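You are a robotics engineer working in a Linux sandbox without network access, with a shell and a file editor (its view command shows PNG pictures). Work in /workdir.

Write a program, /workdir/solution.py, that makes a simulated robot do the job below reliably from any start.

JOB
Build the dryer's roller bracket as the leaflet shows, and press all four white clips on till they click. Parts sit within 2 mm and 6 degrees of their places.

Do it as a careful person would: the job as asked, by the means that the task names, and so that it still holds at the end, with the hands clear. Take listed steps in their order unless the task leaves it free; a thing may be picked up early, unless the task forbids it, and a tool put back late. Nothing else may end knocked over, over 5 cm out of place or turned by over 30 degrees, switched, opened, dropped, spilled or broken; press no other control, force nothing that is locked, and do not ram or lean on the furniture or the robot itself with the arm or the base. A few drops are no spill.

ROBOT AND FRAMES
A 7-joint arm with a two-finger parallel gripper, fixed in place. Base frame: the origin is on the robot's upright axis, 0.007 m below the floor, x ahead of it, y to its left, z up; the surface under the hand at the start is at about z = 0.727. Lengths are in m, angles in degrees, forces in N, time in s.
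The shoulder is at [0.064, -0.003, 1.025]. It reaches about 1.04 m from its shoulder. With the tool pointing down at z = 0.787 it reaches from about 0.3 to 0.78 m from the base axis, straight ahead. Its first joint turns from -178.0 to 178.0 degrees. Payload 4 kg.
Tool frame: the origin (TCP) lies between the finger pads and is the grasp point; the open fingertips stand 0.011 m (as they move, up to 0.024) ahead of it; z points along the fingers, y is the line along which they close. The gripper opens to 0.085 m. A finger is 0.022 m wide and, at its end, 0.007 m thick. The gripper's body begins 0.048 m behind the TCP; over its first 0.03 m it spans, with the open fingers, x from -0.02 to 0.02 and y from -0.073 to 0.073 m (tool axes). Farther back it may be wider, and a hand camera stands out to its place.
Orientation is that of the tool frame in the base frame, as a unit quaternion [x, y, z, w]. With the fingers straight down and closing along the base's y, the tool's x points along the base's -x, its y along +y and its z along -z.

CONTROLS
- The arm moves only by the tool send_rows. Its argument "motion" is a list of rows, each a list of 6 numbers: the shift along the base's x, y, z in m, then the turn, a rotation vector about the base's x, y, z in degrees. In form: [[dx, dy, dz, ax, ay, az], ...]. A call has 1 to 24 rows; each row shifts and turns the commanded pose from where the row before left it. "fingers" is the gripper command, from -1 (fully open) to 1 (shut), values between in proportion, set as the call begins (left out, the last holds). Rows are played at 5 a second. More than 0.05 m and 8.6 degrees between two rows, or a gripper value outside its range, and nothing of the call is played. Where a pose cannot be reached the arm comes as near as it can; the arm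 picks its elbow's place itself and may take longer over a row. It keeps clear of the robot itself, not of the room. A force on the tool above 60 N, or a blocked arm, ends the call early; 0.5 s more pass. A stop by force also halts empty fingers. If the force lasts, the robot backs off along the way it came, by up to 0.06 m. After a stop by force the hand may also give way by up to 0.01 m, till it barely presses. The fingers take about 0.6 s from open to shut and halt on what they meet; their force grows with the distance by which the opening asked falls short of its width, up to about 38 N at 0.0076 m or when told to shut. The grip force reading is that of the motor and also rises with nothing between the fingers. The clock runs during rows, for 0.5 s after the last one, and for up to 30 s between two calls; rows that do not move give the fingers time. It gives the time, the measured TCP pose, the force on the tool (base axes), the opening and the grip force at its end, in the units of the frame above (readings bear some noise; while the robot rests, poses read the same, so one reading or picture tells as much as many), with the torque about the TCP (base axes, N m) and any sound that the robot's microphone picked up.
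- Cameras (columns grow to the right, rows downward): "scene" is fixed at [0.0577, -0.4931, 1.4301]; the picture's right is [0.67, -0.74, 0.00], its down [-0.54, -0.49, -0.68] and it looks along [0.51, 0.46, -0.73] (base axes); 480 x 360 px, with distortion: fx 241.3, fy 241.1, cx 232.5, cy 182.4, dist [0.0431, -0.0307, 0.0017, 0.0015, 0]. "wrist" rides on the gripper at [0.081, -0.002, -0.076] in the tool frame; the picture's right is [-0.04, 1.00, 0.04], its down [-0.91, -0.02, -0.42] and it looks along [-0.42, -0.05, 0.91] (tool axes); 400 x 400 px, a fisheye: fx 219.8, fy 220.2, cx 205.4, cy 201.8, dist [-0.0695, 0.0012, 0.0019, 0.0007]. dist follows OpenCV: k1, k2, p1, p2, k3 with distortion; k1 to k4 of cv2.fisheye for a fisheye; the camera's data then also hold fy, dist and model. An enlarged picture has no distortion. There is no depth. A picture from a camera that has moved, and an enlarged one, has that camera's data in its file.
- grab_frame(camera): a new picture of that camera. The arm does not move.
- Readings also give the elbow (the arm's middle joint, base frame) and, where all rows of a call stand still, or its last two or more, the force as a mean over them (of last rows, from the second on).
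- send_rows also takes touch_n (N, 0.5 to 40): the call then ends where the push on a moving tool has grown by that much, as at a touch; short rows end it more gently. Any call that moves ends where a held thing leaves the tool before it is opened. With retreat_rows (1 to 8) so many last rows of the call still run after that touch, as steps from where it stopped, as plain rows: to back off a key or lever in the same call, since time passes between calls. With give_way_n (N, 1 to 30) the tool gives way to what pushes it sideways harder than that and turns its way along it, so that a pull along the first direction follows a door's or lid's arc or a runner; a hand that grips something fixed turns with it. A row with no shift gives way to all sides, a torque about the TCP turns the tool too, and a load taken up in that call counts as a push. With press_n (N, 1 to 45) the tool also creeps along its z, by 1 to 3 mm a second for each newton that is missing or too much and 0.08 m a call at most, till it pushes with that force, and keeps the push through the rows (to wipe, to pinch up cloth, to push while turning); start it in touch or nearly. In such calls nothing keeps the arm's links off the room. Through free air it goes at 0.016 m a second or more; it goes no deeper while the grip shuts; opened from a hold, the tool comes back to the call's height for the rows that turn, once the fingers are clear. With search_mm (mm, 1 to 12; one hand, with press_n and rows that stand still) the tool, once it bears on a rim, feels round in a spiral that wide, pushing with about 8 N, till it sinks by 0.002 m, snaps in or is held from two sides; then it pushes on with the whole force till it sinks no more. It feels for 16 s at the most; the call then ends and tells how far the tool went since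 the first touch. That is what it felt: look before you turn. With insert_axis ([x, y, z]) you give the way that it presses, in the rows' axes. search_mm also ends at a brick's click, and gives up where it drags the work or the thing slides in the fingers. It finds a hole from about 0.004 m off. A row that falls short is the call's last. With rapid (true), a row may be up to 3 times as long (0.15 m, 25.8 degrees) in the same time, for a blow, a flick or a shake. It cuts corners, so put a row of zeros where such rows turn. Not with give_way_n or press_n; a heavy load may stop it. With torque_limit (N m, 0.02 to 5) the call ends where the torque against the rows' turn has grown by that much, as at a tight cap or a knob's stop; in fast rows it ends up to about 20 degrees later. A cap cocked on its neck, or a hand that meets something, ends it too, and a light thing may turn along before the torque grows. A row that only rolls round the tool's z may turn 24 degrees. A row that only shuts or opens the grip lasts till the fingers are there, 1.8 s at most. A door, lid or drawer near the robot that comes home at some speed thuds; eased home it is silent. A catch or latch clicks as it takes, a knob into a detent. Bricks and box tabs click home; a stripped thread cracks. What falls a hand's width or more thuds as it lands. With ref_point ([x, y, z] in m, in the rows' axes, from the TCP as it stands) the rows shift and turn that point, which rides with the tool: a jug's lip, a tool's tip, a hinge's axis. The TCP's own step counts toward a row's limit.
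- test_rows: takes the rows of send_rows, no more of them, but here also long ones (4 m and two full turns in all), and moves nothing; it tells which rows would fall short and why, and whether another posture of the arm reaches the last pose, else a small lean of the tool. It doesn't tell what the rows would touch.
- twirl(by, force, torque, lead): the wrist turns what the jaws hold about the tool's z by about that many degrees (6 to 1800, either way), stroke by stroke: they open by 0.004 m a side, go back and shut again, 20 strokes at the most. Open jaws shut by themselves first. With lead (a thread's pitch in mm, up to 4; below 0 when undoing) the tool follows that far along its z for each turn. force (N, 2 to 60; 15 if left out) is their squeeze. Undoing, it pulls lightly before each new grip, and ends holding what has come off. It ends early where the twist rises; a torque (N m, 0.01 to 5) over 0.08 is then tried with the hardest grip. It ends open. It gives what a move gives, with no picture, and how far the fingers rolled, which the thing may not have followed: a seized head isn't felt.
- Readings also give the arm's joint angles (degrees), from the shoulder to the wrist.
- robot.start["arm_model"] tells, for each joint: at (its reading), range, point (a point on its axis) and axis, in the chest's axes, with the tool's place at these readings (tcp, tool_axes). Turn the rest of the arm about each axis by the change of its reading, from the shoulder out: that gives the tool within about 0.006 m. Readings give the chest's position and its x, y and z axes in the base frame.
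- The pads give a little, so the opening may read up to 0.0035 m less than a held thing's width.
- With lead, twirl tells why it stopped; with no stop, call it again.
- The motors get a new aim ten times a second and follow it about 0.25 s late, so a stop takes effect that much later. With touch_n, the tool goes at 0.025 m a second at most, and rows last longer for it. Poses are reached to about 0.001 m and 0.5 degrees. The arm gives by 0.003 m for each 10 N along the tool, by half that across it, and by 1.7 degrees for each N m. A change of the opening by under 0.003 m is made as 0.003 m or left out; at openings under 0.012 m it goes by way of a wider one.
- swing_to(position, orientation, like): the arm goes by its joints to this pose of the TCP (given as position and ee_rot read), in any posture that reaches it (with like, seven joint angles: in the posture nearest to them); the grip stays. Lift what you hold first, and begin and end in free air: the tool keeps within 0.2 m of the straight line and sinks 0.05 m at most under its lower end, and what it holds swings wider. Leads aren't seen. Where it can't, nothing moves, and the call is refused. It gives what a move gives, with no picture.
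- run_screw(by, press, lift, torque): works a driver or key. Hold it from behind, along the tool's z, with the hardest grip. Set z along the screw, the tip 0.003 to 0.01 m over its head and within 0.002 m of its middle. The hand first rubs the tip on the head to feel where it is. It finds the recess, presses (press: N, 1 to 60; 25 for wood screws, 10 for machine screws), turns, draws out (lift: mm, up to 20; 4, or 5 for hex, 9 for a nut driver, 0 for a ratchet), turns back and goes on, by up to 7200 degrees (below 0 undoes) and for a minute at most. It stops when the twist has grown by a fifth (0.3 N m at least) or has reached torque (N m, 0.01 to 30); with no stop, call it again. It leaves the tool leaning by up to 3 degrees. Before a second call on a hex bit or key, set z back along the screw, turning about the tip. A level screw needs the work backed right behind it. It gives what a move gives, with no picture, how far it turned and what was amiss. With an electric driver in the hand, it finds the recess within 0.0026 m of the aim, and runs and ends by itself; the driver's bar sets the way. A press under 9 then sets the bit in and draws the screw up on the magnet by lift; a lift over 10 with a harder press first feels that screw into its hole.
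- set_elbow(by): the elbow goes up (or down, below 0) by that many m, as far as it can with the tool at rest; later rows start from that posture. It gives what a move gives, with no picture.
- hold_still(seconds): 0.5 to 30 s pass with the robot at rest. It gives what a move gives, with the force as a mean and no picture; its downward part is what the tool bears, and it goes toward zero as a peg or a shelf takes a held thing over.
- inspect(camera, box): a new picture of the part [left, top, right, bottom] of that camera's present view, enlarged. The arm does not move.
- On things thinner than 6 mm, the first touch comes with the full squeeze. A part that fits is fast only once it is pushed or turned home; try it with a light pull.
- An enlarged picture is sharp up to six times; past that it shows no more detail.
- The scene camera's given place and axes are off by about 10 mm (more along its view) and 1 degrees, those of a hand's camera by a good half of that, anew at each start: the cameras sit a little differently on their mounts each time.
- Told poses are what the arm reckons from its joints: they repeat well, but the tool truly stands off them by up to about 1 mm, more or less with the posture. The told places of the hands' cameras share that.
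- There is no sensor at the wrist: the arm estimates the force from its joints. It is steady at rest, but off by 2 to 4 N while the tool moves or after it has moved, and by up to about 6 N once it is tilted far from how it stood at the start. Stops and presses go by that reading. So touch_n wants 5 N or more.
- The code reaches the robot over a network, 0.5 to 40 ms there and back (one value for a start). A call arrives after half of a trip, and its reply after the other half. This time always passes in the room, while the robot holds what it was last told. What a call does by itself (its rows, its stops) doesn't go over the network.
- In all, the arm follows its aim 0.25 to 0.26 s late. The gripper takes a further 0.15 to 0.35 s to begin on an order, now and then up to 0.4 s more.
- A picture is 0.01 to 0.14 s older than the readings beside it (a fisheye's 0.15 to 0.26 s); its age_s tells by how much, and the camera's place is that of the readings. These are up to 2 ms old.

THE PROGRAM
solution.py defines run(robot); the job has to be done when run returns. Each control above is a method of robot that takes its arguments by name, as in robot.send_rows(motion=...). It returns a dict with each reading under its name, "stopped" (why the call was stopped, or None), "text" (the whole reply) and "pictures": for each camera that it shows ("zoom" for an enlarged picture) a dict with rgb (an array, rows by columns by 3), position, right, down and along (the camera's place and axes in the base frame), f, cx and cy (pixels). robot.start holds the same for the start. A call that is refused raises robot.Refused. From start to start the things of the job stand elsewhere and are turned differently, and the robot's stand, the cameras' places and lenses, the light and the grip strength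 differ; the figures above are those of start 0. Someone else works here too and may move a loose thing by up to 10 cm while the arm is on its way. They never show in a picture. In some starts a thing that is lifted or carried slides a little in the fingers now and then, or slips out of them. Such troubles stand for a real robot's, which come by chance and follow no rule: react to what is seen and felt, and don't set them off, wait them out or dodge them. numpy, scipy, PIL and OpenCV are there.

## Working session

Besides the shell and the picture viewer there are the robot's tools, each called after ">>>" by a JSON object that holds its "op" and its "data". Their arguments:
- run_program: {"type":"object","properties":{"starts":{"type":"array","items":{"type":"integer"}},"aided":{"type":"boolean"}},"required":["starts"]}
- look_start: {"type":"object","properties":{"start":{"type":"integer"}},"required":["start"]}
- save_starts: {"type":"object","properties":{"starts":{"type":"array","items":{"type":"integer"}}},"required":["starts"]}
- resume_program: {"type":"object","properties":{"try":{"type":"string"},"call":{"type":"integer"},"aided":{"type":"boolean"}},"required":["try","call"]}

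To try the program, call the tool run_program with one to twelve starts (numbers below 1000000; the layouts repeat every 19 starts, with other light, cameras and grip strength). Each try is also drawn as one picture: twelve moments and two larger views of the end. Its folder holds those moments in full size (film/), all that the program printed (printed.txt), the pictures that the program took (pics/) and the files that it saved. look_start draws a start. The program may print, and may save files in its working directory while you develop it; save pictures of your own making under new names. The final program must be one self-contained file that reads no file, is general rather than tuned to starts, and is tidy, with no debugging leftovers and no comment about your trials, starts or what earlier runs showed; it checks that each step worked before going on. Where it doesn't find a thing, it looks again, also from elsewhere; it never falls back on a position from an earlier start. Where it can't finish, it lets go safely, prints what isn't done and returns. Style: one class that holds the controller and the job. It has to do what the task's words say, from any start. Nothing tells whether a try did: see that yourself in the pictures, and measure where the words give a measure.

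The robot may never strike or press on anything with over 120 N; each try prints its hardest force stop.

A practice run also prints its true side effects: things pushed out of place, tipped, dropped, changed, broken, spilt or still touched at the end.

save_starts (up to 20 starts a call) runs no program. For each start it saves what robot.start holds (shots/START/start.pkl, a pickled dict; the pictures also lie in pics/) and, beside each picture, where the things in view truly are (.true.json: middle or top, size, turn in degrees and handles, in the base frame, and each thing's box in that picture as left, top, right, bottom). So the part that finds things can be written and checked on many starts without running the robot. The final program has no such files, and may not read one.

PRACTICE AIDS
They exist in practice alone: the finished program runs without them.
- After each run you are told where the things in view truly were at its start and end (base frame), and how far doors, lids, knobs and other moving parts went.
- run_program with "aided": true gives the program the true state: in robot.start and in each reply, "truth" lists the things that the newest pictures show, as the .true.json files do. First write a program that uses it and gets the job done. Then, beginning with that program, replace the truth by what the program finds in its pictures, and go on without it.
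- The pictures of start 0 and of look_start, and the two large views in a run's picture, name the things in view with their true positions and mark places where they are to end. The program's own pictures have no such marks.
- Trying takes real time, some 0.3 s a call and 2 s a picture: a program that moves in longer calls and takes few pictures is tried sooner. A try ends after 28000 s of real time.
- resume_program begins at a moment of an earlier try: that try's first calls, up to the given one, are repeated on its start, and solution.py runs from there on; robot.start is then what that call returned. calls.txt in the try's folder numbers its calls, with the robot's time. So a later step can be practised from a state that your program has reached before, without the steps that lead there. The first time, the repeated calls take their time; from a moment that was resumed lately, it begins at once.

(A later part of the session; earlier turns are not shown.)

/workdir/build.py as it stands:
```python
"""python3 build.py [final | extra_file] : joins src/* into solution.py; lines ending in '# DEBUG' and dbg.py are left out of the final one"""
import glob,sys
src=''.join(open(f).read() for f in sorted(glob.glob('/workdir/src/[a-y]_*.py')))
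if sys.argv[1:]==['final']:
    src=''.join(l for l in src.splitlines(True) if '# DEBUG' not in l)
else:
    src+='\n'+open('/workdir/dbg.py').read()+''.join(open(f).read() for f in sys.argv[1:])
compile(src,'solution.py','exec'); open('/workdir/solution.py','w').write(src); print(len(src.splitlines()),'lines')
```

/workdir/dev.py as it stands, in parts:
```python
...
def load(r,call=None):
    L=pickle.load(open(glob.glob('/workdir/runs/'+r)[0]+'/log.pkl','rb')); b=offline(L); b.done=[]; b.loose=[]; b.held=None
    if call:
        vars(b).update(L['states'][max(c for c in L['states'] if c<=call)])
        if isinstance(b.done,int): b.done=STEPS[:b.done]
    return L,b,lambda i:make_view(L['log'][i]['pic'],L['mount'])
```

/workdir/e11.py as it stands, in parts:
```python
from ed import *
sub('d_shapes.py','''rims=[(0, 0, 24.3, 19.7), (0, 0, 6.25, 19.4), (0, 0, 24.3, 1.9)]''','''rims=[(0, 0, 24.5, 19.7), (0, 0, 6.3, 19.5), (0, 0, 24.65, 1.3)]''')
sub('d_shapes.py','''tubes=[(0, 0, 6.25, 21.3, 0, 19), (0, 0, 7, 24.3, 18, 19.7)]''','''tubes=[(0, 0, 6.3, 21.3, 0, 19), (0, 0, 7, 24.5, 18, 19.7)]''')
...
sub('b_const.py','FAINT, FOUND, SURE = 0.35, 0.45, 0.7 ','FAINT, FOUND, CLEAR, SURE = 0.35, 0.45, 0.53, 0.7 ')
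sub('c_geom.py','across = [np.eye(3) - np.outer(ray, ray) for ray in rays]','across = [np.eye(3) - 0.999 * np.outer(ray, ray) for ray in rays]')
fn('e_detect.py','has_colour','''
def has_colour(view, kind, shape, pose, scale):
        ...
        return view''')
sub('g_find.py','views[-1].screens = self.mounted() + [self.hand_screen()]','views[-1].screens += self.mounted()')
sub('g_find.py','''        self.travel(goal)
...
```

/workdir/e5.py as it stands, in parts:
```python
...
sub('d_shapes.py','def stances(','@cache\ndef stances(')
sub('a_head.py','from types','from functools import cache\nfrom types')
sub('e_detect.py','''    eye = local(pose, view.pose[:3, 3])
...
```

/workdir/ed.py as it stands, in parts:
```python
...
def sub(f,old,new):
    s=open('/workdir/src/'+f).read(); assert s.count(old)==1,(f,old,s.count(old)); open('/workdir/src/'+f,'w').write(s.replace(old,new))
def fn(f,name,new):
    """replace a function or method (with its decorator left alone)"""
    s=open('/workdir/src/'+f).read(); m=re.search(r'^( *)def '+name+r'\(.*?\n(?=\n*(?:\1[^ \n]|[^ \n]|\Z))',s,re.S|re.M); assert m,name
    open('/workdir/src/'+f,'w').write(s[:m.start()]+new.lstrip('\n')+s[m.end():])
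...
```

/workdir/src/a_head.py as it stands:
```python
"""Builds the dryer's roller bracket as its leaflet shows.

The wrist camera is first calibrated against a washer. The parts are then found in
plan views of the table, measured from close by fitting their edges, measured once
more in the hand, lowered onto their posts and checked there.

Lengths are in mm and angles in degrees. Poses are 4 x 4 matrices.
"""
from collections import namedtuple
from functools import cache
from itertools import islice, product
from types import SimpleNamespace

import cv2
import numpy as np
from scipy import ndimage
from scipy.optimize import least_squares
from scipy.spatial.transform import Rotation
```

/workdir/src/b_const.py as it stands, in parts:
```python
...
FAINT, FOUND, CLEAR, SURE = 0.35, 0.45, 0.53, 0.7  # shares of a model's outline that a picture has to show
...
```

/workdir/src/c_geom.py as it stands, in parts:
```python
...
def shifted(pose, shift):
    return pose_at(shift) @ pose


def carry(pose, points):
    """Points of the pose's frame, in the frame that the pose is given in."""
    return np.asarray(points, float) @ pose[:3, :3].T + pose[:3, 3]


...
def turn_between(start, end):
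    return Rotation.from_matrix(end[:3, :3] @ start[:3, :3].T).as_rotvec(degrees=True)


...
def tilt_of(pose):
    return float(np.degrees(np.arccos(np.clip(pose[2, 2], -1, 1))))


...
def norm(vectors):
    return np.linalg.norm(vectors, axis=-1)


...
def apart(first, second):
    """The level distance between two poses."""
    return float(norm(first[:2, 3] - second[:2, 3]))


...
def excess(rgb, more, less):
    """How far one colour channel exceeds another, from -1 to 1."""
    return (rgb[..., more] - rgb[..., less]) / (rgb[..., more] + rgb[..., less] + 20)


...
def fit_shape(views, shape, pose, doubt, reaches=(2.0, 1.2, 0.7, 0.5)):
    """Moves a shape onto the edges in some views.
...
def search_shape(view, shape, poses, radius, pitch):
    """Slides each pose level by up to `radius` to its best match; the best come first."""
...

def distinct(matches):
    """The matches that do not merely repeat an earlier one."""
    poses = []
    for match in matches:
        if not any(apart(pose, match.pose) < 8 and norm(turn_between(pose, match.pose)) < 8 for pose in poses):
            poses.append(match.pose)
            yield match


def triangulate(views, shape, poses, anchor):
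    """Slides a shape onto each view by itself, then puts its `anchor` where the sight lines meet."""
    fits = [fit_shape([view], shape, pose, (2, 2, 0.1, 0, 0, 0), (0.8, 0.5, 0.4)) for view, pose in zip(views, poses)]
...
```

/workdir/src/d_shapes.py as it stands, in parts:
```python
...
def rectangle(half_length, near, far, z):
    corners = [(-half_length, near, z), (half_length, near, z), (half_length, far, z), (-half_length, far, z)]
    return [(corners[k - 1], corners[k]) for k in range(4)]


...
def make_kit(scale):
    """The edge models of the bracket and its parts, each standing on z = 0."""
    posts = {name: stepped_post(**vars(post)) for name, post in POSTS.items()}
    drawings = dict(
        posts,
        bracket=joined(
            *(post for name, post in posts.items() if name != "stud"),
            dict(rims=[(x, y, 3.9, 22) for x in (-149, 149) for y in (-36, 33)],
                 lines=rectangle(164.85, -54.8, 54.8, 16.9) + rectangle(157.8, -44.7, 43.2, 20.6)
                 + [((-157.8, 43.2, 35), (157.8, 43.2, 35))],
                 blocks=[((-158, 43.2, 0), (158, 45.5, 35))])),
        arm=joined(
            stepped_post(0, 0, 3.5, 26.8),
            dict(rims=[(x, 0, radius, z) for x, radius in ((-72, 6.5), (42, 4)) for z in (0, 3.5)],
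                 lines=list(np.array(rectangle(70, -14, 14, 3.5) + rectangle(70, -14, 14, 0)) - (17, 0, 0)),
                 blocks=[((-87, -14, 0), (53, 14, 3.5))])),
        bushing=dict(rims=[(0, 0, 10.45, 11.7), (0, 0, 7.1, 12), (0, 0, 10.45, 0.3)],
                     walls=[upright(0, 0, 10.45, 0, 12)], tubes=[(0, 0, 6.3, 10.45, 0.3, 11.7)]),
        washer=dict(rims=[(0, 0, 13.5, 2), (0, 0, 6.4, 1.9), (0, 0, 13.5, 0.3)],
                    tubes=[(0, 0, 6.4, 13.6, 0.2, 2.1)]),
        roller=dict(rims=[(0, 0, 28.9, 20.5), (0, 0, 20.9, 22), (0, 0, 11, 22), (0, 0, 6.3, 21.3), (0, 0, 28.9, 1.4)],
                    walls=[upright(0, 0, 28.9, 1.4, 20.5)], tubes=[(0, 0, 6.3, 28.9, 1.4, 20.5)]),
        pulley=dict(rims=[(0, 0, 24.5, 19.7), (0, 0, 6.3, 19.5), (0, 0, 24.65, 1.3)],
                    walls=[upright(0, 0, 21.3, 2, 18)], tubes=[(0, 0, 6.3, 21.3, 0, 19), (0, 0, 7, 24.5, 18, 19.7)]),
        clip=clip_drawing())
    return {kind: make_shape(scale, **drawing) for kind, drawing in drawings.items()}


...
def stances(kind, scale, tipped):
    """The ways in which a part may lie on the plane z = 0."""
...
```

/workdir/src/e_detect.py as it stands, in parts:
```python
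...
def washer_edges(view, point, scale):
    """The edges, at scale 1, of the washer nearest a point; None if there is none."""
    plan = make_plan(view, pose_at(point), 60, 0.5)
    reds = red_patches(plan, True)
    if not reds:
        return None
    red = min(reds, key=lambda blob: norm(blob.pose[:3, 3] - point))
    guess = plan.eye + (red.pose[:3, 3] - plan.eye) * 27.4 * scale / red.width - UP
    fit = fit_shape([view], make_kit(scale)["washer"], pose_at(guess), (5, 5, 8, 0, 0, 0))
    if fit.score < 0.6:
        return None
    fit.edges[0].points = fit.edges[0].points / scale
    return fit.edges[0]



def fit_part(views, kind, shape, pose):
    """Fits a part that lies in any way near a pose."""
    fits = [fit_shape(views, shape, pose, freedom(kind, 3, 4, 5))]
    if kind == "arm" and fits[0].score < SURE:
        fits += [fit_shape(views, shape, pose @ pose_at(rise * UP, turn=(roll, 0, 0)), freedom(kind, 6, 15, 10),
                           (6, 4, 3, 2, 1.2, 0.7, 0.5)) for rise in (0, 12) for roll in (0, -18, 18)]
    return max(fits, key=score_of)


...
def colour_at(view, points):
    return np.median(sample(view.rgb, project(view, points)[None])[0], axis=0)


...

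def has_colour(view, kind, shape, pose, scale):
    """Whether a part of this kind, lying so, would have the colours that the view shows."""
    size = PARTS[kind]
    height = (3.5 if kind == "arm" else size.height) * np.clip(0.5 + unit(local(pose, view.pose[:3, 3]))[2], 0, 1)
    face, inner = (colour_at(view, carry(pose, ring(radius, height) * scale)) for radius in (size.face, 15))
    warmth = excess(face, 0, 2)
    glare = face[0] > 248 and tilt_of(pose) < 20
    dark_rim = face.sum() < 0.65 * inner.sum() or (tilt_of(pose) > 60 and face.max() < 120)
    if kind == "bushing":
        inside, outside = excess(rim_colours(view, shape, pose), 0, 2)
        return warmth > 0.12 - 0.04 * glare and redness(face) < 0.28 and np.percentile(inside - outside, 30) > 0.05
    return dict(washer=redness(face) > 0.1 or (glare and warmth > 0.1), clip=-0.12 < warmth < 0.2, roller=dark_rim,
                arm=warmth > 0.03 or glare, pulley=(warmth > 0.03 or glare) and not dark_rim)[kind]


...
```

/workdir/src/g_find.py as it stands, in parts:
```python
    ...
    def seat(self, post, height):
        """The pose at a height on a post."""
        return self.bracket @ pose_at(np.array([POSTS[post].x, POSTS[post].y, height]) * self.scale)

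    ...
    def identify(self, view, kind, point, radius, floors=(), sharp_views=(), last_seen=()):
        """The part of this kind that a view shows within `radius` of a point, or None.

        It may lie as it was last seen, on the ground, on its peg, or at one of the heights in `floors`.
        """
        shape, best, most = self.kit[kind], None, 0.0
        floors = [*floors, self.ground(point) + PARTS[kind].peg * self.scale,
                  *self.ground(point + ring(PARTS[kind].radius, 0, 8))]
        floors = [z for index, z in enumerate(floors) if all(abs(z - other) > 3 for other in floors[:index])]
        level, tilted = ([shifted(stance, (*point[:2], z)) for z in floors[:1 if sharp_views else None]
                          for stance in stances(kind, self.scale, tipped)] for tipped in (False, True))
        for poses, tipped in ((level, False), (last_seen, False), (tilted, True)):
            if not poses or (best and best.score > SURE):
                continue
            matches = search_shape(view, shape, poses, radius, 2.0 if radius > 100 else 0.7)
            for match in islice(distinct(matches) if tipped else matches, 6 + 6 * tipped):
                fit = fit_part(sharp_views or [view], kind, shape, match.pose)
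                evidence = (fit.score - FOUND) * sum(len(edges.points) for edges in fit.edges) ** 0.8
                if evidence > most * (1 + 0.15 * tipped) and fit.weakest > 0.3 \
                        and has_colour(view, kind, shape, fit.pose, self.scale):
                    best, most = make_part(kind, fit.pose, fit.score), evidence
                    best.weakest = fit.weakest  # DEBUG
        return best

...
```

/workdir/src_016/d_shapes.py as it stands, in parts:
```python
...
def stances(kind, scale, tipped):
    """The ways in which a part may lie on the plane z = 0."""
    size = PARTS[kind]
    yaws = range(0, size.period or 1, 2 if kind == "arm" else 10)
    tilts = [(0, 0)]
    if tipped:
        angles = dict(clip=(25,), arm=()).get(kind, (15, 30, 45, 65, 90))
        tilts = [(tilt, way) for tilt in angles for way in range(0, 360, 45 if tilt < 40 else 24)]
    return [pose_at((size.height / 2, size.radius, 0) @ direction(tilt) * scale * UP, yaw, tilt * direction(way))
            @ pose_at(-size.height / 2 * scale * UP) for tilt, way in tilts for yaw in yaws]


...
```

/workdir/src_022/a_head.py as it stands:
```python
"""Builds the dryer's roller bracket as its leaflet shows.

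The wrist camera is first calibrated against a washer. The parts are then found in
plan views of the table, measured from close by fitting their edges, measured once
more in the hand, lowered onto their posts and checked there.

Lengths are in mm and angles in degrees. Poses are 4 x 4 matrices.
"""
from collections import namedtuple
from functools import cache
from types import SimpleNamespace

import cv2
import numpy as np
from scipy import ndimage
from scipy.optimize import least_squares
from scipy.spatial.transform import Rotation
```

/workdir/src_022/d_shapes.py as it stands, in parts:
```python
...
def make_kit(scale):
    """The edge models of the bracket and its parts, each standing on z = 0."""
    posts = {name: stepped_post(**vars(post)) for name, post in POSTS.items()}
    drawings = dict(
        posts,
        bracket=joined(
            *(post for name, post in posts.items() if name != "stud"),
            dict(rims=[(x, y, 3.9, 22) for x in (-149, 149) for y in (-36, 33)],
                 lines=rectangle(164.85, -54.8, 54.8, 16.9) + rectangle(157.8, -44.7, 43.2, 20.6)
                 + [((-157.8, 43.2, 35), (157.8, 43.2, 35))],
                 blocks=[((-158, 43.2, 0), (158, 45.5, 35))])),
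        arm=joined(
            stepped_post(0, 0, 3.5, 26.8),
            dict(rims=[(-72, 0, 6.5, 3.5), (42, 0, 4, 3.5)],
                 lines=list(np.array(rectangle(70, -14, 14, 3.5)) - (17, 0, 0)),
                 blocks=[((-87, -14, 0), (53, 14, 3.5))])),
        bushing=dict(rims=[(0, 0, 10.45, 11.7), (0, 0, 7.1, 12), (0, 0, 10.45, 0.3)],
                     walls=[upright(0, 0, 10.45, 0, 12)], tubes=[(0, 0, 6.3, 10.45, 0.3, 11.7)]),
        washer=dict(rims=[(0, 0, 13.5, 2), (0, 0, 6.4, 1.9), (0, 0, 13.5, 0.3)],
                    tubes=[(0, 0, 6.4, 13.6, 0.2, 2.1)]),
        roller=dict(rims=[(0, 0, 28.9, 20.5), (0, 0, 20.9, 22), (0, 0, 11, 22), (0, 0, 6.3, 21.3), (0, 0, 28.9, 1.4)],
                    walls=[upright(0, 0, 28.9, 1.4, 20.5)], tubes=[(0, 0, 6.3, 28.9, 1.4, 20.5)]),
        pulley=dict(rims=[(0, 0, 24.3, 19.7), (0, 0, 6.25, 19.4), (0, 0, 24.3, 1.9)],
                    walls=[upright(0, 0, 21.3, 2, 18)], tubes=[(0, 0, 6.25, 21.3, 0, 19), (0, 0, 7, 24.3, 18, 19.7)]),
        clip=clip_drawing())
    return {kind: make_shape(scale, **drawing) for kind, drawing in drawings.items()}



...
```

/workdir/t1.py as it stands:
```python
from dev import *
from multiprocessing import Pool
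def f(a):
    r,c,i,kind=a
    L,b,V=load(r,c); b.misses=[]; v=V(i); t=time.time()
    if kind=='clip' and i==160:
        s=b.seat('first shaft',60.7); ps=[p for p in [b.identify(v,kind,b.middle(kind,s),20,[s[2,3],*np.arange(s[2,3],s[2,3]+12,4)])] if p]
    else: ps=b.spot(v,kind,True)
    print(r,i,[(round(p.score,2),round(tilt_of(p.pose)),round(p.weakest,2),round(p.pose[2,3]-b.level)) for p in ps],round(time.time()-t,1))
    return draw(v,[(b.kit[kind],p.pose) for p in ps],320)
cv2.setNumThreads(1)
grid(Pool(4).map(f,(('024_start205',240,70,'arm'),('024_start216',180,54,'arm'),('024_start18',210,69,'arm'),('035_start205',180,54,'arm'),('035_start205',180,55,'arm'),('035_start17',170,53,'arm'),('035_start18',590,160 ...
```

View /workdir/v/m.png

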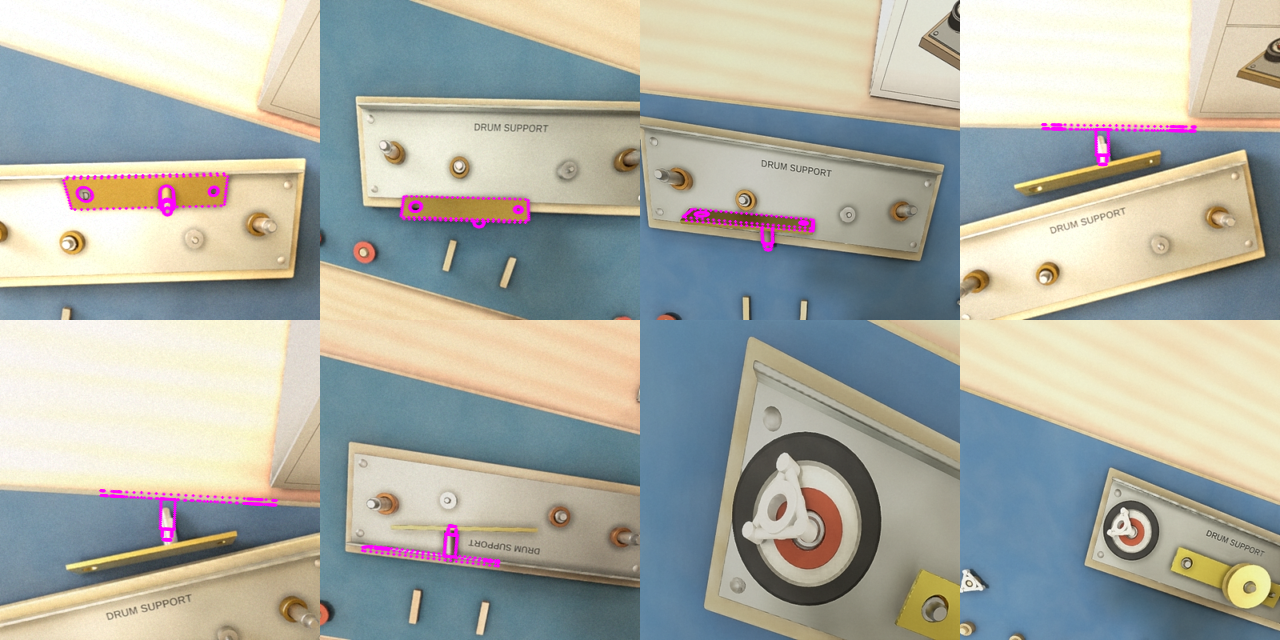

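```bash
cd /workdir && python3 - <<'E'
from ed import *
sub('d_shapes.py','''                 lines=list(np.array(rectangle(70, -14, 14, 3.5) + rectangle(70, -14, 14, 0)) - (17, 0, 0)),
                 blocks=[((-87, -14, 0), (53, 14, 3.5))])),''','''                 lines=list(np.array(rectangle(70, -14, 14, 3.5)) - (17, 0, 0)),
                 blocks=[((-64, -12, 3), (36, 12, 3.5))])),''')
sub('d_shapes.py','dict(rims=[(x, 0, radius, z) for x, radius in ((-72, 6.5), (42, 4)) for z in (0, 3.5)],','dict(rims=[(-72, 0, 6.5, 3.5), (42, 0, 4, 3.5)],')
sub('e_detect.py','''def has_colour(''','''def is_yellow_strip(view, pose, scale):
    """Whether a view is yellower along an arm's plate than beyond its two ends."""
    def yellowness(*xs):
        return excess(colour_at(view, carry(pose, [(x * scale, 0, 2) for x in xs])), 1, 2)

    return min(yellowness(-60, -50, -40) - yellowness(-97, -105, -113),
               yellowness(16, 24, 32) - yellowness(63, 71, 79)) > 0.04


def has_colour(''')
sub('e_detect.py','''    if kind == "bushing":
        inside,''','''    if kind == "arm" and tilt_of(pose) > 60:
        return is_yellow_strip(view, pose, scale)
    if kind == "bushing":
        inside,''')
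sub('g_find.py','''            for match in islice(distinct(matches) if tipped else matches, 6 + 6 * tipped):
''','''            if tipped:
                matches = distinct(match for match in matches if has_colour(view, kind, shape, match.pose, self.scale))
            for match in islice(matches, 6 + 6 * tipped):
''')
E
sed -i 's/round(time.time()-t,1))/round(time.time()-t,1),flush=True)/; s/Pool(4)/Pool(2)/' t1.py; python3 t1.py; cat > t2.py <<'E'
from dev import *
L,b,V=load('035_start18',590); v=V(160); kind='clip'; s=b.seat('first shaft',60.7); sh=b.kit[kind]; ims=[]
ms=search_shape(v,sh,[shifted(q,(*s[:2,3],z)) for z in s[2,3]+np.array([-4,4]) for q in stances(kind,b.scale,True)],20,.7)
for m in list(distinct(ms))[:10]:
    f=fit_part([v],kind,sh,m.pose); g=fit_shape([v],sh,m.pose,(3,3,4,10,10,15),(3,2,2,1.2,1.2,.7,.5)); print(round(m.score,2),round(tilt_of(m.pose)),has_colour(v,kind,sh,m.pose,b.scale),'|',round(f.score,2),round(f.weakest,2),round(tilt_of(f.pose)),'|',round(g.score,2),round(tilt_of(g.pose)),(g.pose-s)[:3,3].round())
E
python3 t2.py
```

```text
024_start216 54 [(0.68, 156, 0.54, 31)] 41.3
024_start205 70 [(0.64, 27, 0.59, 28)] 65.2
024_start18 69 [(0.65, 115, 0.5, 38)] 46.6
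035_start205 54 [(0.69, 87, 0.61, 14)] 57.9
035_start205 55 [(0.76, 94, 0.72, 2)] 60.0
035_start18 160 [] 6.9
035_start17 53 [(0.76, 86, 0.66, 32)] 43.4
035_start18 161 [] 55.4
0.31 90 True | 0.3 0.09 86 | 0.3 87 [-8.  9.  5.]
0.31 90 True | 0.25 0.14 93 | 0.29 94 [-14.  11.   5.]
0.26 65 True | 0.27 0.24 65 | 0.26 65 [ 4. 12.  5.]
0.26 90 True | 0.14 0.03 92 | 0.25 87 [ 6. -9.  6.]
0.26 90 True | 0.25 0.06 93 | 0.26 94 [-18.   0.   5.]
0.26 90 True | 0.22 0.01 87 | 0.22 85 [-11.   4.   5.]
0.26 90 True | 0.24 0.21 92 | 0.23 93 [ 3. 12.  6.]
0.26 90 True | 0.15 0.03 91 | 0.27 87 [ -3. -11.   4.]
0.26 90 True | 0.18 0.02 87 | 0.26 87 [-6. -9.  4.]
0.26 90 True | 0.14 0.04 92 | 0.27 87 [  3. -11.   5.]
```

View /workdir/v/m.png

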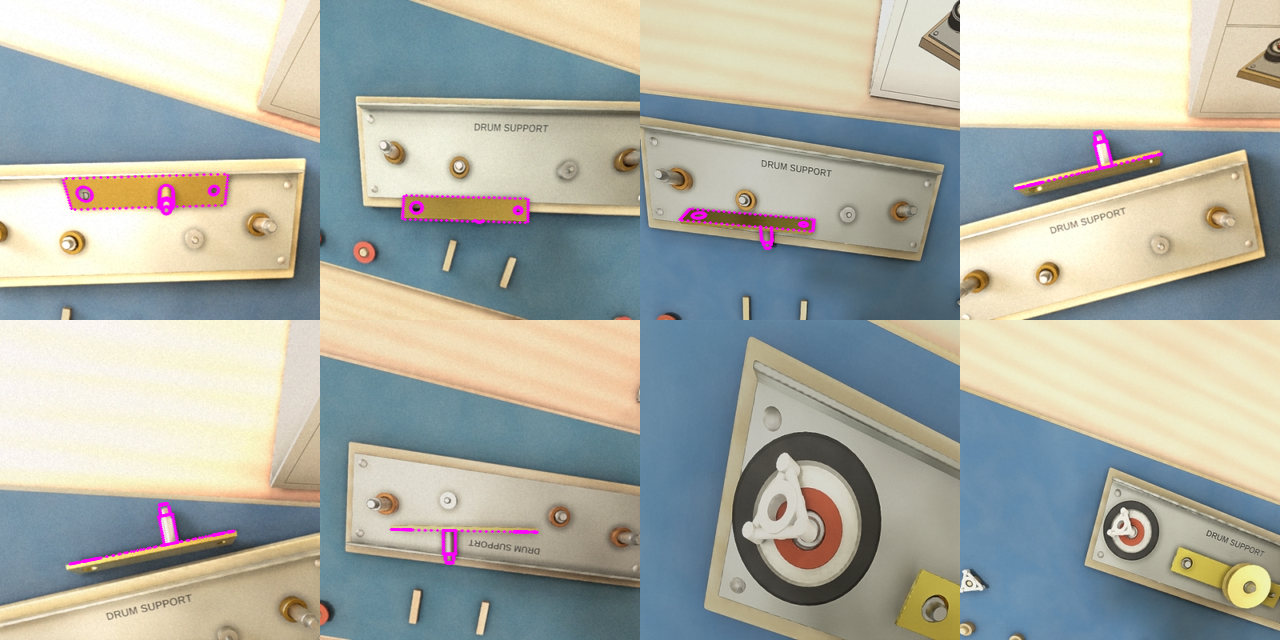

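```bash
cd /workdir && python3 - <<'E'
from ed import *
fn('c_geom.py','distinct','''
def distinct(matches):
    """The first few matches at each tilt that do not merely repeat an earlier one."""
    kept = []
    for match in matches:
        alike = [other.pose for other in kept if abs(tilt_of(other.pose) - tilt_of(match.pose)) < 1]
        if len(alike) < 4 and not any(apart(pose, match.pose) < 8 and norm(turn_between(pose, match.pose)) < 8
                                      and abs((pose - match.pose)[2, 3]) < 6 for pose in alike):
            kept.append(match)
    return kept
''')
sub('g_find.py','''            for match in islice(matches, 6 + 6 * tipped):
''','''            for match in matches[:None if tipped else 6]:
''')
sub('a_head.py','import islice, product','import product')
sub('e_detect.py','''    if kind == "arm" and fits[0].score < SURE:
''','''    if kind == "clip" and 10 < tilt_of(pose) < 70:
        fits.append(fit_shape(views, shape, pose, (3, 3, 4, 10, 10, 15), (3, 2, 2, 1.2, 1.2, 0.7, 0.5)))
    if kind == "arm" and fits[0].score < SURE:
''')
sub('e_detect.py','''    return fit.edges[0]



''','''    return fit.edges[0]


''')
E
sed -i 's/\[:10\]//' t2.py; python3 t2.py | tail -9
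```

```text
0.24 25 True | 0.26 0.2 22 | 0.26 22 [ 1. 11.  5.]
0.23 25 True | 0.3 0.26 22 | 0.3 22 [ 3. 12. 11.]
0.23 45 True | 0.26 0.2 46 | 0.26 46 [ 5. 12.  7.]
0.23 25 True | 0.3 0.27 32 | 0.3 32 [ 2. 11.  2.]
0.22 45 True | 0.7 0.67 43 | 0.7 43 [2. 9. 3.]
0.22 45 True | 0.3 0.25 37 | 0.3 37 [ 1. 10.  7.]
0.21 65 True | 0.19 0.11 66 | 0.18 65 [-10.   5.   4.]
0.21 65 True | 0.25 0.2 66 | 0.24 67 [ 3. 12.  6.]
0.2 65 True | 0.23 0.11 66 | 0.23 66 [12.  1.  4.]
```

```bash
cd /workdir && for p in 1.1 1.5; do sed "s/,20,.7)/,20,$p)/" t2.py > t3.py; python3 t3.py | awk '$5>0.4{print NR": "$0}'; echo; done
```

```text
10: 0.23 45 True | 0.71 0.68 43 | 0.71 43 [2. 9. 2.]
```

```bash
cd /workdir && rm -rf src_035 && cp -r src src_035 && python3 build.py && python3 -m pyflakes solution.py 2>/dev/null | head -5
```

```text
1629 lines
```

>>> {"op": "run_program", "data": {"starts": [301,302,303,304,305,306,307,308]}}

```text
start 301: the program ran to its end; ended at 963 s after 588 calls; force stops 0; side effects: none; picture: runs/036_start301/film.png
truly, at the start (base frame, m): dryer roller bracket middle [0.728, 0.058, 0.765], turned -108.0 degrees; bronze bushing middle [0.442, 0.307, 0.727], turned 18.0 degrees; red fiber washer middle [0.611, 0.266, 0.743], turned -83.0 degrees; black drum roller middle [0.651, 0.483, 0.731], turned -123.0 degrees; red fiber washer middle [0.617, 0.328, 0.743], turned -98.0 degrees; bronze bushing middle [0.434, -0.078, 0.727], turned -111.0 degrees; red fiber washer middle [0.569, -0.121, 0.743], turned -77.0 degrees; black drum roller middle [0.622, -0.277, 0.743], turned -40.0 degrees; red fiber washer middle [0.563, -0.182, 0.743], turned 92.0 degrees; bronze bushing middle [0.647, 0.218, 0.738], turned 6.0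 degrees; idler arm middle [0.602, 0.057, 0.757], turned 82.0 degrees; red fiber washer middle [0.604, 0.201, 0.743], turned -74.0 degrees; yellow idler pulley middle [0.562, -0.069, 0.742], turned -74.0 degrees; white retaining clip middle [0.679, 0.317, 0.743], turned -99.0 degrees; white retaining clip middle [0.627, -0.186, 0.743], turned -106.0 degrees; white retaining clip middle [0.62, 0.388, 0.743], turned -104.0 degrees
truly, at the end (base frame, m): dryer roller bracket middle [0.729, 0.058, 0.765], turned -108.0 degrees; black drum roller middle [0.764, 0.166, 0.776], turned -156.0 degrees; red fiber washer middle [0.693, -0.049, 0.787], turned -132.0 degrees; red fiber washer middle [0.764, 0.166, 0.787], turned -50.0 degrees; black drum roller middle [0.693, -0.05, 0.776], turned 31.0 degrees; idler arm middle [0.717, 0.059, 0.78], turned -109.0 degrees; yellow idler pulley middle [0.711, 0.044, 0.778], turned -48.0 degrees; white retaining clip middle [0.715, 0.043, 0.791], turned -108.0 degrees; white retaining clip middle [0.767, 0.165, 0.792], turned -107.0 degrees; white retaining clip middle [0.736, 0.107, 0.77], turned -108.0 degrees; white retaining clip middle [0.697, -0.051, 0.792], turned -108.0 degrees; dryer parts board middle [0.696, 0.062, 0.734], turned -96.0 degrees
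built 961

start 302: the program ran to its end; ended at 864 s after 543 calls; force stops 0; side effects: none; picture: runs/036_start302/film.png
truly, at the start (base frame, m): dryer roller bracket middle [0.717, 0.06, 0.766], turned 89.0 degrees; bronze bushing middle [0.578, 0.341, 0.739], turned 32.0 degrees; red fiber washer middle [0.603, 0.314, 0.744], turned -80.0 degrees; black drum roller middle [0.687, 0.529, 0.732], turned 106.0 degrees; red fiber washer middle [0.609, 0.374, 0.744], turned 85.0 degrees; bronze bushing middle [0.569, 0.086, 0.739], turned -177.0 degrees; red fiber washer middle [0.571, -0.082, 0.744], turned -88.0 degrees; black drum roller middle [0.635, -0.231, 0.743], turned 31.0 degrees; red fiber washer middle [0.565, -0.141, 0.744], turned -93.0 degrees; bronze bushing middle [0.462, 0.434, 0.727], turned -123.0 degrees; idler arm middle [0.602, 0.127, 0.758], turned -86.0 degrees; red fiber washer middle [0.597, 0.247, 0.744], turned -123.0 degrees; yellow idler pulley middle [0.499, 0.245, 0.731], turned 62.0 degrees; white retaining clip middle [0.672, 0.368, 0.743], turned -80.0 degrees; white retaining clip middle [0.631, -0.144, 0.743], turned -93.0 degrees; white retaining clip middle [0.611, 0.438, 0.743], turned -97.0 degrees
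truly, at the end (base frame, m): dryer roller bracket middle [0.718, 0.06, 0.766], turned 89.0 degrees; red fiber washer middle [0.719, 0.174, 0.789], turned -94.0 degrees; black drum roller middle [0.715, -0.055, 0.777], turned 60.0 degrees; red fiber washer middle [0.715, -0.056, 0.789], turned -75.0 degrees; black drum roller middle [0.719, 0.175, 0.777], turned 120.0 degrees; idler arm middle [0.728, 0.062, 0.781], turned 90.0 degrees; yellow idler pulley middle [0.728, 0.078, 0.78], turned 47.0 degrees; white retaining clip middle [0.73, 0.008, 0.771], turned -151.0 degrees; white retaining clip middle [0.717, -0.052, 0.793], turned -31.0 degrees; white retaining clip middle [0.73, 0.075, 0.793], turned -150.0 degrees; white retaining clip middle [0.721, 0.178, 0.793], turned -31.0 degrees; dryer parts board middle [0.695, 0.108, 0.735], turned -95.0 degrees
built 861

start 303: the program ran to its end; ended at 866 s after 540 calls; force stops 0; side effects: none; picture: runs/036_start303/film.png
truly, at the start (base frame, m): dryer roller bracket middle [0.71, 0.033, 0.764], turned -93.0 degrees; bronze bushing middle [0.515, 0.222, 0.736], turned 36.0 degrees; red fiber washer middle [0.545, 0.262, 0.741], turned 61.0 degrees; black drum roller middle [0.573, 0.479, 0.729], turned 114.0 degrees; red fiber washer middle [0.544, 0.323, 0.741], turned 90.0 degrees; bronze bushing middle [0.452, 0.09, 0.724], turned 153.0 degrees; red fiber washer middle [0.54, -0.144, 0.741], turned 103.0 degrees; black drum roller middle [0.466, -0.214, 0.729], turned 33.0 degrees; red fiber washer middle [0.541, -0.205, 0.741], turned -87.0 degrees; bronze bushing middle [0.421, 0.197, 0.724], turned -76.0 degrees; idler arm middle [0.563, 0.073, 0.755], turned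 86.0 degrees; red fiber washer middle [0.544, 0.194, 0.741], turned -73.0 degrees; yellow idler pulley middle [0.536, -0.067, 0.74], turned 153.0 degrees; white retaining clip middle [0.61, 0.323, 0.74], turned -68.0 degrees; white retaining clip middle [0.606, -0.204, 0.74], turned -93.0 degrees; white retaining clip middle [0.542, 0.389, 0.74], turned -108.0 degrees
truly, at the end (base frame, m): dryer roller bracket middle [0.711, 0.033, 0.764], turned -93.0 degrees; black drum roller middle [0.716, 0.151, 0.775], turned 51.0 degrees; red fiber washer middle [0.704, -0.084, 0.787], turned 113.0 degrees; black drum roller middle [0.704, -0.084, 0.775], turned 60.0 degrees; red fiber washer middle [0.716, 0.151, 0.787], turned -45.0 degrees; idler arm middle [0.698, 0.032, 0.779], turned -93.0 degrees; yellow idler pulley middle [0.697, 0.016, 0.778], turned 164.0 degrees; white retaining clip middle [0.705, 0.084, 0.769], turned -93.0 degrees; white retaining clip middle [0.72, 0.151, 0.792], turned -93.0 degrees; white retaining clip middle [0.701, 0.015, 0.791], turned -93.0 degrees; white retaining clip middle [0.708, -0.084, 0.792], turned -93.0 degrees; dryer parts board middle [0.653, 0.058, 0.732], turned -90.0 degrees; leaflet middle [0.907, -0.254, 0.851], turned -92.0 degrees; white guest towel middle [1.079, 0.124, 0.84], its own corners [[1.059, 0.172, 0.716], [1.074, -0.014, 0.814], [1.094, 0.031, 0.729], [1.086, 0.25, 0.737]], 17% lying open
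built 864

start 304: the program ran to its end; ended at 974 s after 589 calls; force stops 0; side effects: none; picture: runs/036_start304/film.png
truly, at the start (base frame, m): dryer roller bracket middle [0.694, 0.146, 0.773], turned -92.0 degrees; bronze bushing middle [0.458, 0.371, 0.733], turned -18.0 degrees; red fiber washer middle [0.535, 0.361, 0.75], turned 86.0 degrees; black drum roller middle [0.457, 0.5, 0.738], turned -71.0 degrees; red fiber washer middle [0.534, 0.426, 0.75], turned -88.0 degrees; bronze bushing middle [0.576, 0.041, 0.745], turned -29.0 degrees; red fiber washer middle [0.543, -0.047, 0.75], turned 85.0 degrees; black drum roller middle [0.6, -0.197, 0.75], turned -72.0 degrees; red fiber washer middle [0.543, -0.112, 0.75], turned 94.0 degrees; bronze bushing middle [0.594, 0.479, 0.745], turned 43.0 degrees; idler arm middle [0.547, 0.15, 0.765], turned 103.0 degrees; red fiber washer middle [0.536, 0.293, 0.75], turned -71.0 degrees; yellow idler pulley middle [0.466, 0.237, 0.737], turned 70.0 degrees; white retaining clip middle [0.601, 0.425, 0.75], turned -73.0 degrees; white retaining clip middle [0.61, -0.106, 0.75], turned -82.0 degrees; white retaining clip middle [0.529, 0.492, 0.75], turned -83.0 degrees
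truly, at the end (base frame, m): dryer roller bracket middle [0.695, 0.146, 0.773], turned -92.0 degrees; black drum roller middle [0.699, 0.265, 0.785], turned -74.0 degrees; red fiber washer middle [0.7, 0.264, 0.796], turned -105.0 degrees; red fiber washer middle [0.69, 0.027, 0.796], turned 64.0 degrees; black drum roller middle [0.69, 0.026, 0.785], turned -14.0 degrees; idler arm middle [0.683, 0.143, 0.789], turned -92.0 degrees; yellow idler pulley middle [0.681, 0.127, 0.788], turned 53.0 degrees; white retaining clip middle [0.694, 0.027, 0.802], turned -92.0 degrees; white retaining clip middle [0.703, 0.265, 0.802], turned -92.0 degrees; white retaining clip middle [0.689, 0.197, 0.779], turned -92.0 degrees; white retaining clip middle [0.685, 0.126, 0.801], turned -92.0 degrees; dryer parts board middle [0.651, 0.159, 0.741], turned -89.0 degrees
built 972

start 305: the program ran to its end; ended at 864 s after 540 calls; force stops 0; side effects: none; picture: runs/036_start305/film.png
truly, at the start (base frame, m): dryer roller bracket middle [0.689, 0.116, 0.763], turned -77.0 degrees; bronze bushing middle [0.468, 0.211, 0.724], turned 75.0 degrees; red fiber washer middle [0.511, 0.274, 0.74], turned 115.0 degrees; black drum roller middle [0.427, 0.379, 0.728], turned 46.0 degrees; red fiber washer middle [0.504, 0.336, 0.74], turned 116.0 degrees; bronze bushing middle [0.588, 0.121, 0.735], turned 101.0 degrees; red fiber washer middle [0.558, -0.129, 0.74], turned -92.0 degrees; black drum roller middle [0.623, -0.263, 0.74], turned -174.0 degrees; red fiber washer middle [0.566, -0.192, 0.74], turned 101.0 degrees; bronze bushing middle [0.569, 0.23, 0.735], turned -29.0 degrees; idler arm middle [0.56, 0.059, 0.755], turned 103.0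 degrees; red fiber washer middle [0.519, 0.207, 0.74], turned 88.0 degrees; yellow idler pulley middle [0.704, -0.18, 0.739], turned -123.0 degrees; white retaining clip middle [0.57, 0.342, 0.74], turned -75.0 degrees; white retaining clip middle [0.631, -0.18, 0.74], turned -67.0 degrees; white retaining clip middle [0.493, 0.399, 0.74], turned -73.0 degrees
truly, at the end (base frame, m): dryer roller bracket middle [0.69, 0.116, 0.763], turned -77.0 degrees; red fiber washer middle [0.717, 0.002, 0.786], turned 83.0 degrees; black drum roller middle [0.662, 0.231, 0.774], turned 29.0 degrees; red fiber washer middle [0.662, 0.231, 0.786], turned 99.0 degrees; black drum roller middle [0.717, 0.003, 0.774], turned -130.0 degrees; idler arm middle [0.679, 0.112, 0.779], turned -77.0 degrees; yellow idler pulley middle [0.682, 0.095, 0.777], turned -94.0 degrees; white retaining clip middle [0.72, 0.003, 0.791], turned -77.0 degrees; white retaining clip middle [0.666, 0.232, 0.791], turned -76.0 degrees; white retaining clip middle [0.67, 0.163, 0.769], turned -78.0 degrees; white retaining clip middle [0.686, 0.096, 0.79], turned -77.0 degrees; dryer parts board middle [0.645, 0.085, 0.731], turned -83.0 degrees; white guest towel middle [1.061, 0.221, 0.885], its own corners [[1.036, 0.328, 0.77], [1.065, 0.112, 0.77], [1.087, 0.114, 0.796], [1.057, 0.33, 0.796]], 11% lying open
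built 862

start 306: the program ran to its end; ended at 821 s after 528 calls; force stops 0; side effects: none; picture: runs/036_start306/film.png
truly, at the start (base frame, m): dryer roller bracket middle [0.66, 0.132, 0.759], turned -107.0 degrees; bronze bushing middle [0.444, 0.285, 0.72], turned -172.0 degrees; red fiber washer middle [0.529, 0.321, 0.736], turned -95.0 degrees; black drum roller middle [0.438, 0.503, 0.725], turned 29.0 degrees; red fiber washer middle [0.528, 0.384, 0.736], turned 114.0 degrees; bronze bushing middle [0.419, 0.144, 0.72], turned -104.0 degrees; red fiber washer middle [0.537, -0.074, 0.736], turned -85.0 degrees; black drum roller middle [0.587, -0.221, 0.736], turned 106.0 degrees; red fiber washer middle [0.537, -0.135, 0.736], turned 105.0 degrees; bronze bushing middle [0.513, 0.241, 0.731], turned -104.0 degrees; idler arm middle [0.543, 0.121, 0.75], turned 85.0 degrees; red fiber washer middle [0.531, 0.257, 0.736], turned 68.0 degrees; yellow idler pulley middle [0.452, -0.012, 0.724], turned 166.0 degrees; white retaining clip middle [0.593, 0.382, 0.736], turned -87.0 degrees; white retaining clip middle [0.603, -0.13, 0.736], turned -62.0 degrees; white retaining clip middle [0.523, 0.447, 0.736], turned -67.0 degrees
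truly, at the end (base frame, m): dryer roller bracket middle [0.66, 0.132, 0.759], turned -107.0 degrees; black drum roller middle [0.693, 0.242, 0.769], turned -4.0 degrees; red fiber washer middle [0.693, 0.243, 0.781], turned 99.0 degrees; red fiber washer middle [0.627, 0.023, 0.781], turned -74.0 degrees; black drum roller middle [0.626, 0.023, 0.769], turned 164.0 degrees; idler arm middle [0.648, 0.133, 0.774], turned -107.0 degrees; yellow idler pulley middle [0.643, 0.118, 0.772], turned 178.0 degrees; white retaining clip middle [0.63, 0.022, 0.786], turned -106.0 degrees; white retaining clip middle [0.693, 0.246, 0.786], turned 15.0 degrees; white retaining clip middle [0.646, 0.117, 0.785], turned -107.0 degrees; white retaining clip middle [0.663, 0.186, 0.764], turned 13.0 degrees; dryer parts board middle [0.642, 0.126, 0.727], turned -89.0 degrees
built 819

start 307: the program ran to its end; ended at 992 s after 601 calls; force stops 0; side effects: none; picture: runs/036_start307/film.png
truly, at the start (base frame, m): dryer roller bracket middle [0.676, 0.222, 0.765], turned -96.0 degrees; bronze bushing middle [0.386, 0.39, 0.724], turned -74.0 degrees; red fiber washer middle [0.478, 0.432, 0.741], turned -99.0 degrees; black drum roller middle [0.384, 0.565, 0.729], turned 4.0 degrees; red fiber washer middle [0.473, 0.497, 0.741], turned -76.0 degrees; bronze bushing middle [0.479, -0.006, 0.73], turned -75.0 degrees; red fiber washer middle [0.521, 0.013, 0.741], turned 71.0 degrees; black drum roller middle [0.617, -0.109, 0.741], turned -36.0 degrees; red fiber washer middle [0.527, -0.05, 0.741], turned 66.0 degrees; bronze bushing middle [0.516, 0.646, 0.724], turned 46.0 degrees; idler arm middle [0.525, 0.228, 0.756], turned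 -84.0 degrees; red fiber washer middle [0.486, 0.361, 0.741], turned -61.0 degrees; yellow idler pulley middle [0.437, 0.254, 0.728], turned 16.0 degrees; white retaining clip middle [0.542, 0.5, 0.741], turned -95.0 degrees; white retaining clip middle [0.597, -0.04, 0.741], turned -77.0 degrees; white retaining clip middle [0.463, 0.562, 0.741], turned -80.0 degrees
truly, at the end (base frame, m): dryer roller bracket middle [0.677, 0.222, 0.765], turned -96.0 degrees; red fiber washer middle [0.689, 0.343, 0.789], turned -118.0 degrees; black drum roller middle [0.689, 0.343, 0.777], turned -17.0 degrees; red fiber washer middle [0.664, 0.1, 0.789], turned -112.0 degrees; black drum roller middle [0.663, 0.101, 0.777], turned -24.0 degrees; idler arm middle [0.664, 0.22, 0.781], turned -97.0 degrees; yellow idler pulley middle [0.662, 0.203, 0.78], turned 25.0 degrees; white retaining clip middle [0.666, 0.202, 0.794], turned -97.0 degrees; white retaining clip middle [0.693, 0.343, 0.794], turned -96.0 degrees; white retaining clip middle [0.667, 0.1, 0.794], turned -97.0 degrees; white retaining clip middle [0.674, 0.275, 0.771], turned -96.0 degrees; dryer parts board middle [0.615, 0.235, 0.732], turned -84.0 degrees
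built 989

start 308: the program ran to its end; ended at 836 s after 531 calls; force stops 0; side effects: none; picture: runs/036_start308/film.png
truly, at the start (base frame, m): dryer roller bracket middle [0.69, 0.02, 0.76], turned -106.0 degrees; bronze bushing middle [0.37, 0.253, 0.72], turned 36.0 degrees; red fiber washer middle [0.555, 0.245, 0.737], turned 104.0 degrees; black drum roller middle [0.484, 0.181, 0.725], turned 41.0 degrees; red fiber washer middle [0.557, 0.308, 0.737], turned -104.0 degrees; bronze bushing middle [0.484, 0.032, 0.72], turned 13.0 degrees; red fiber washer middle [0.541, -0.166, 0.737], turned -62.0 degrees; black drum roller middle [0.593, -0.293, 0.737], turned -129.0 degrees; red fiber washer middle [0.539, -0.231, 0.737], turned 85.0 degrees; bronze bushing middle [0.433, 0.364, 0.72], turned 23.0 degrees; idler arm middle [0.561, 0.051, 0.752], turned -90.0 degrees; red fiber washer middle [0.553, 0.176, 0.737], turned -94.0 degrees; yellow idler pulley middle [0.462, -0.159, 0.724], turned 79.0 degrees; white retaining clip middle [0.623, 0.304, 0.737], turned -74.0 degrees; white retaining clip middle [0.607, -0.23, 0.737], turned -105.0 degrees; white retaining clip middle [0.555, 0.374, 0.737], turned -104.0 degrees
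truly, at the end (base frame, m): dryer roller bracket middle [0.691, 0.02, 0.76], turned -106.0 degrees; red fiber washer middle [0.658, -0.095, 0.783], turned 59.0 degrees; black drum roller middle [0.723, 0.136, 0.771], turned 41.0 degrees; black drum roller middle [0.658, -0.095, 0.771], turned -114.0 degrees; idler arm middle [0.678, 0.021, 0.776], turned -106.0 degrees; red fiber washer middle [0.723, 0.135, 0.783], turned -94.0 degrees; yellow idler pulley middle [0.674, 0.006, 0.774], turned 94.0 degrees; white retaining clip middle [0.662, -0.096, 0.789], turned -106.0 degrees; white retaining clip middle [0.727, 0.134, 0.789], turned -106.0 degrees; white retaining clip middle [0.677, 0.004, 0.788], turned -106.0 degrees; white retaining clip middle [0.697, 0.071, 0.766], turned -106.0 degrees; dryer parts board middle [0.661, 0.035, 0.728], turned -92.0 degrees
built 833
```

```bash
cd /workdir && python3 st.py '036_*'; grep -c "left the tool" runs/036_*/moves.txt | tr '\n' ' '
```

```text
## 036_start301 16 steps; bus@72:H|c arm@128:cZU|c
## 036_start302 16 steps;
## 036_start303 16 steps;
## 036_start304 16 steps; arm@123:cZU|c rol@272:c|c
## 036_start305 16 steps;
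## 036_start306 16 steps;
## 036_start307 16 steps; bus@99:(42)cS|c rol@323:H|c
## 036_start308 16 steps;
runs/036_start301/moves.txt:0 runs/036_start302/moves.txt:0 runs/036_start303/moves.txt:0 runs/036_start304/moves.txt:1 runs/036_start305/moves.txt:0 runs/036_start306/moves.txt:0 runs/036_start307/moves.txt:0 runs/036_start308/moves.txt:0 
```

```bash
cd /workdir && g(){ grep -E "^\[" runs/036_start$1/log.txt | awk -v a=$2 -v b=$3 '{c=substr($1,2)+0} c>a&&c<=b' | grep -vE "press|====|candid" | cut -c1-110 | head -$4; echo; }; g 301 128 205 34; g 304 123 165 18
```

```text
[130 252s p44] examine arm 0.86 [603.79  72.79 739.08] tilt 1.04
[132 262s p45] hover arm 0.83 [-0.02  0.13  0.21] miss 0.36
[132 262s p45] plan 5.09 0.0 gap 8 lean 0.0 slack 183.84
[135 268s p45] closed -0.36 48.9 [0.03 0.11 0.62] [-0.1, 1.0, 1.5]
[142 279s p47] post stop pin 0.81 [-0.44  0.08 -0.72] miss 0.17
[146 284s p49] post pivot 0.87 [0.32 0.05 0.62] miss 0.15
[149 286s p51] held arm 0.7 [-0.68  0.28  0.01] [ 0.2 -0.3 -0.2]
[149 286s p51] free arm 0.84 [-0.23  0.16  0.55] [ 0.  -0.1 -0.1]
[149 286s p51] SLID arm 0.84 [-0.23  0.16  0.55] [ 0.  -0.1 -0.1]
[153 295s p51] feel 1.0 [0.49 0.19 0.57] [-1.2, 0.2, -1.0]
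[154 296s p51] lowered True [0.49 0.19 0.74] [-1.2, 0.2, -1.0]
[163 308s p53] seated arm 0.88 [-0.31 -0.3   0.28] miss 0.13
[163 308s p53] turned [ 0.    0.   -0.27]
[167 313s p55] seated arm 0.82 [-1.31 -0.81 -1.28] miss 0.04
[167 313s p55] turned [0.   0.   0.33]
[169 319s p56] examine arm 0.81 [712.45  43.88 763.1 ] tilt 0.89
[169 319s p56] HUNG arm 0.81 [ 0.68 -0.16 -0.23] [-0.5  0.8 -0.2]
[171 335s p57] examine arm 0.81 [712.33  43.89 762.04] tilt 1.02
[173 345s p58] hover arm 0.78 [0.04 0.15 1.51] miss 0.19
[173 345s p58] plan 0.21 0.0 gap 8 lean 0.0 slack 76.62
[176 351s p58] closed 0.04 48.5 [ 0.   -0.    0.47] [0.8, 1.1, 3.2]
[182 358s p60] post stop pin 0.89 [-0.36  0.07 -1.01] miss 0.21
[186 362s p62] post pivot 0.9 [ 0.2  -0.04  0.54] miss 0.01
[189 365s p64] held arm 0.64 [ 0.26 -0.02 -0.01] [-0.3  0.7  0.2]
[189 365s p64] free arm 0.8 [-0.23  0.07 -0.91] [-0.2 -0.1  0.1]
[189 365s p64] SLID arm 0.8 [-0.23  0.07 -0.91] [-0.2 -0.1  0.1]
[192 373s p64] feel 1.0 [-0.2   0.51  0.64] [0.2, 0.6, -1.9]
[193 374s p64] lowered True [-0.2   0.51  0.7 ] [0.2, 0.6, -1.9]
[199 381s p66] seated arm 0.88 [-0.31  0.26  0.31] miss 0.13
[199 381s p66] turned [0.   0.   0.31]
[203 386s p68] seated arm 0.8 [-0.31  0.34 -0.35] miss 0.19
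[203 386s p68] turned [ 0.    0.   -0.07]
[203 386s p68] checkpoint 203
[205 390s p69] examine washer 0.99 [ 563.53 -181.27  741.6 ] tilt 0.1

[125 234s p42] examine arm 0.84 [543.81 166.21 746.17] tilt 0.25
[128 248s p43] hover arm 0.83 [-0.02 -0.4  -0.3 ] miss 0.85
[128 248s p43] plan 13.16 0.0 gap 8 lean 20.0 slack 166.22
[131 254s p43] closed -0.14 42.6 [ 0.07  0.04 -0.56] [-0.2, 0.1, 0.5]
[138 266s p45] post stop pin 0.76 [ 0.49 -0.36  0.35] miss 0.67
[142 271s p47] post pivot 0.87 [-0.    0.09  0.26] miss 0.60
[145 273s p49] held arm 0.58 [-0.3  -0.52  0.01] [-0.8 -0.4  0.2]
[145 273s p49] free arm 0.78 [-0.55 -0.51  0.83] [-0.7  0.8  0.1]
[145 273s p49] SLID arm 0.78 [-0.55 -0.51  0.83] [-0.7  0.8  0.1]
[148 281s p49] feel 1.0 [-0.12 -0.66  0.64] [-1.8, 0.1, -0.5]
[149 282s p49] lowered True [-0.12 -0.66  0.33] [-1.8, 0.1, -0.6]
[155 290s p51] seated arm 0.81 [-0.05  0.9  -0.3 ] miss 0.44
[155 290s p51] turned [ 0.    0.   -0.15]
[159 297s p53] seated arm 0.73 [-0.67  0.7  -1.45] miss 0.23
[159 297s p53] turned [ 0.    0.   -0.09]
[161 302s p54] examine arm 0.75 [682.52 125.5  769.93] tilt 0.56
[161 302s p54] HUNG arm 0.75 [-0.32 -1.16 -1.1 ] [-0.5  0.3 -0.3]
[163 321s p55] examine arm 0.82 [682.73 125.21 769.34] tilt 0.71
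```

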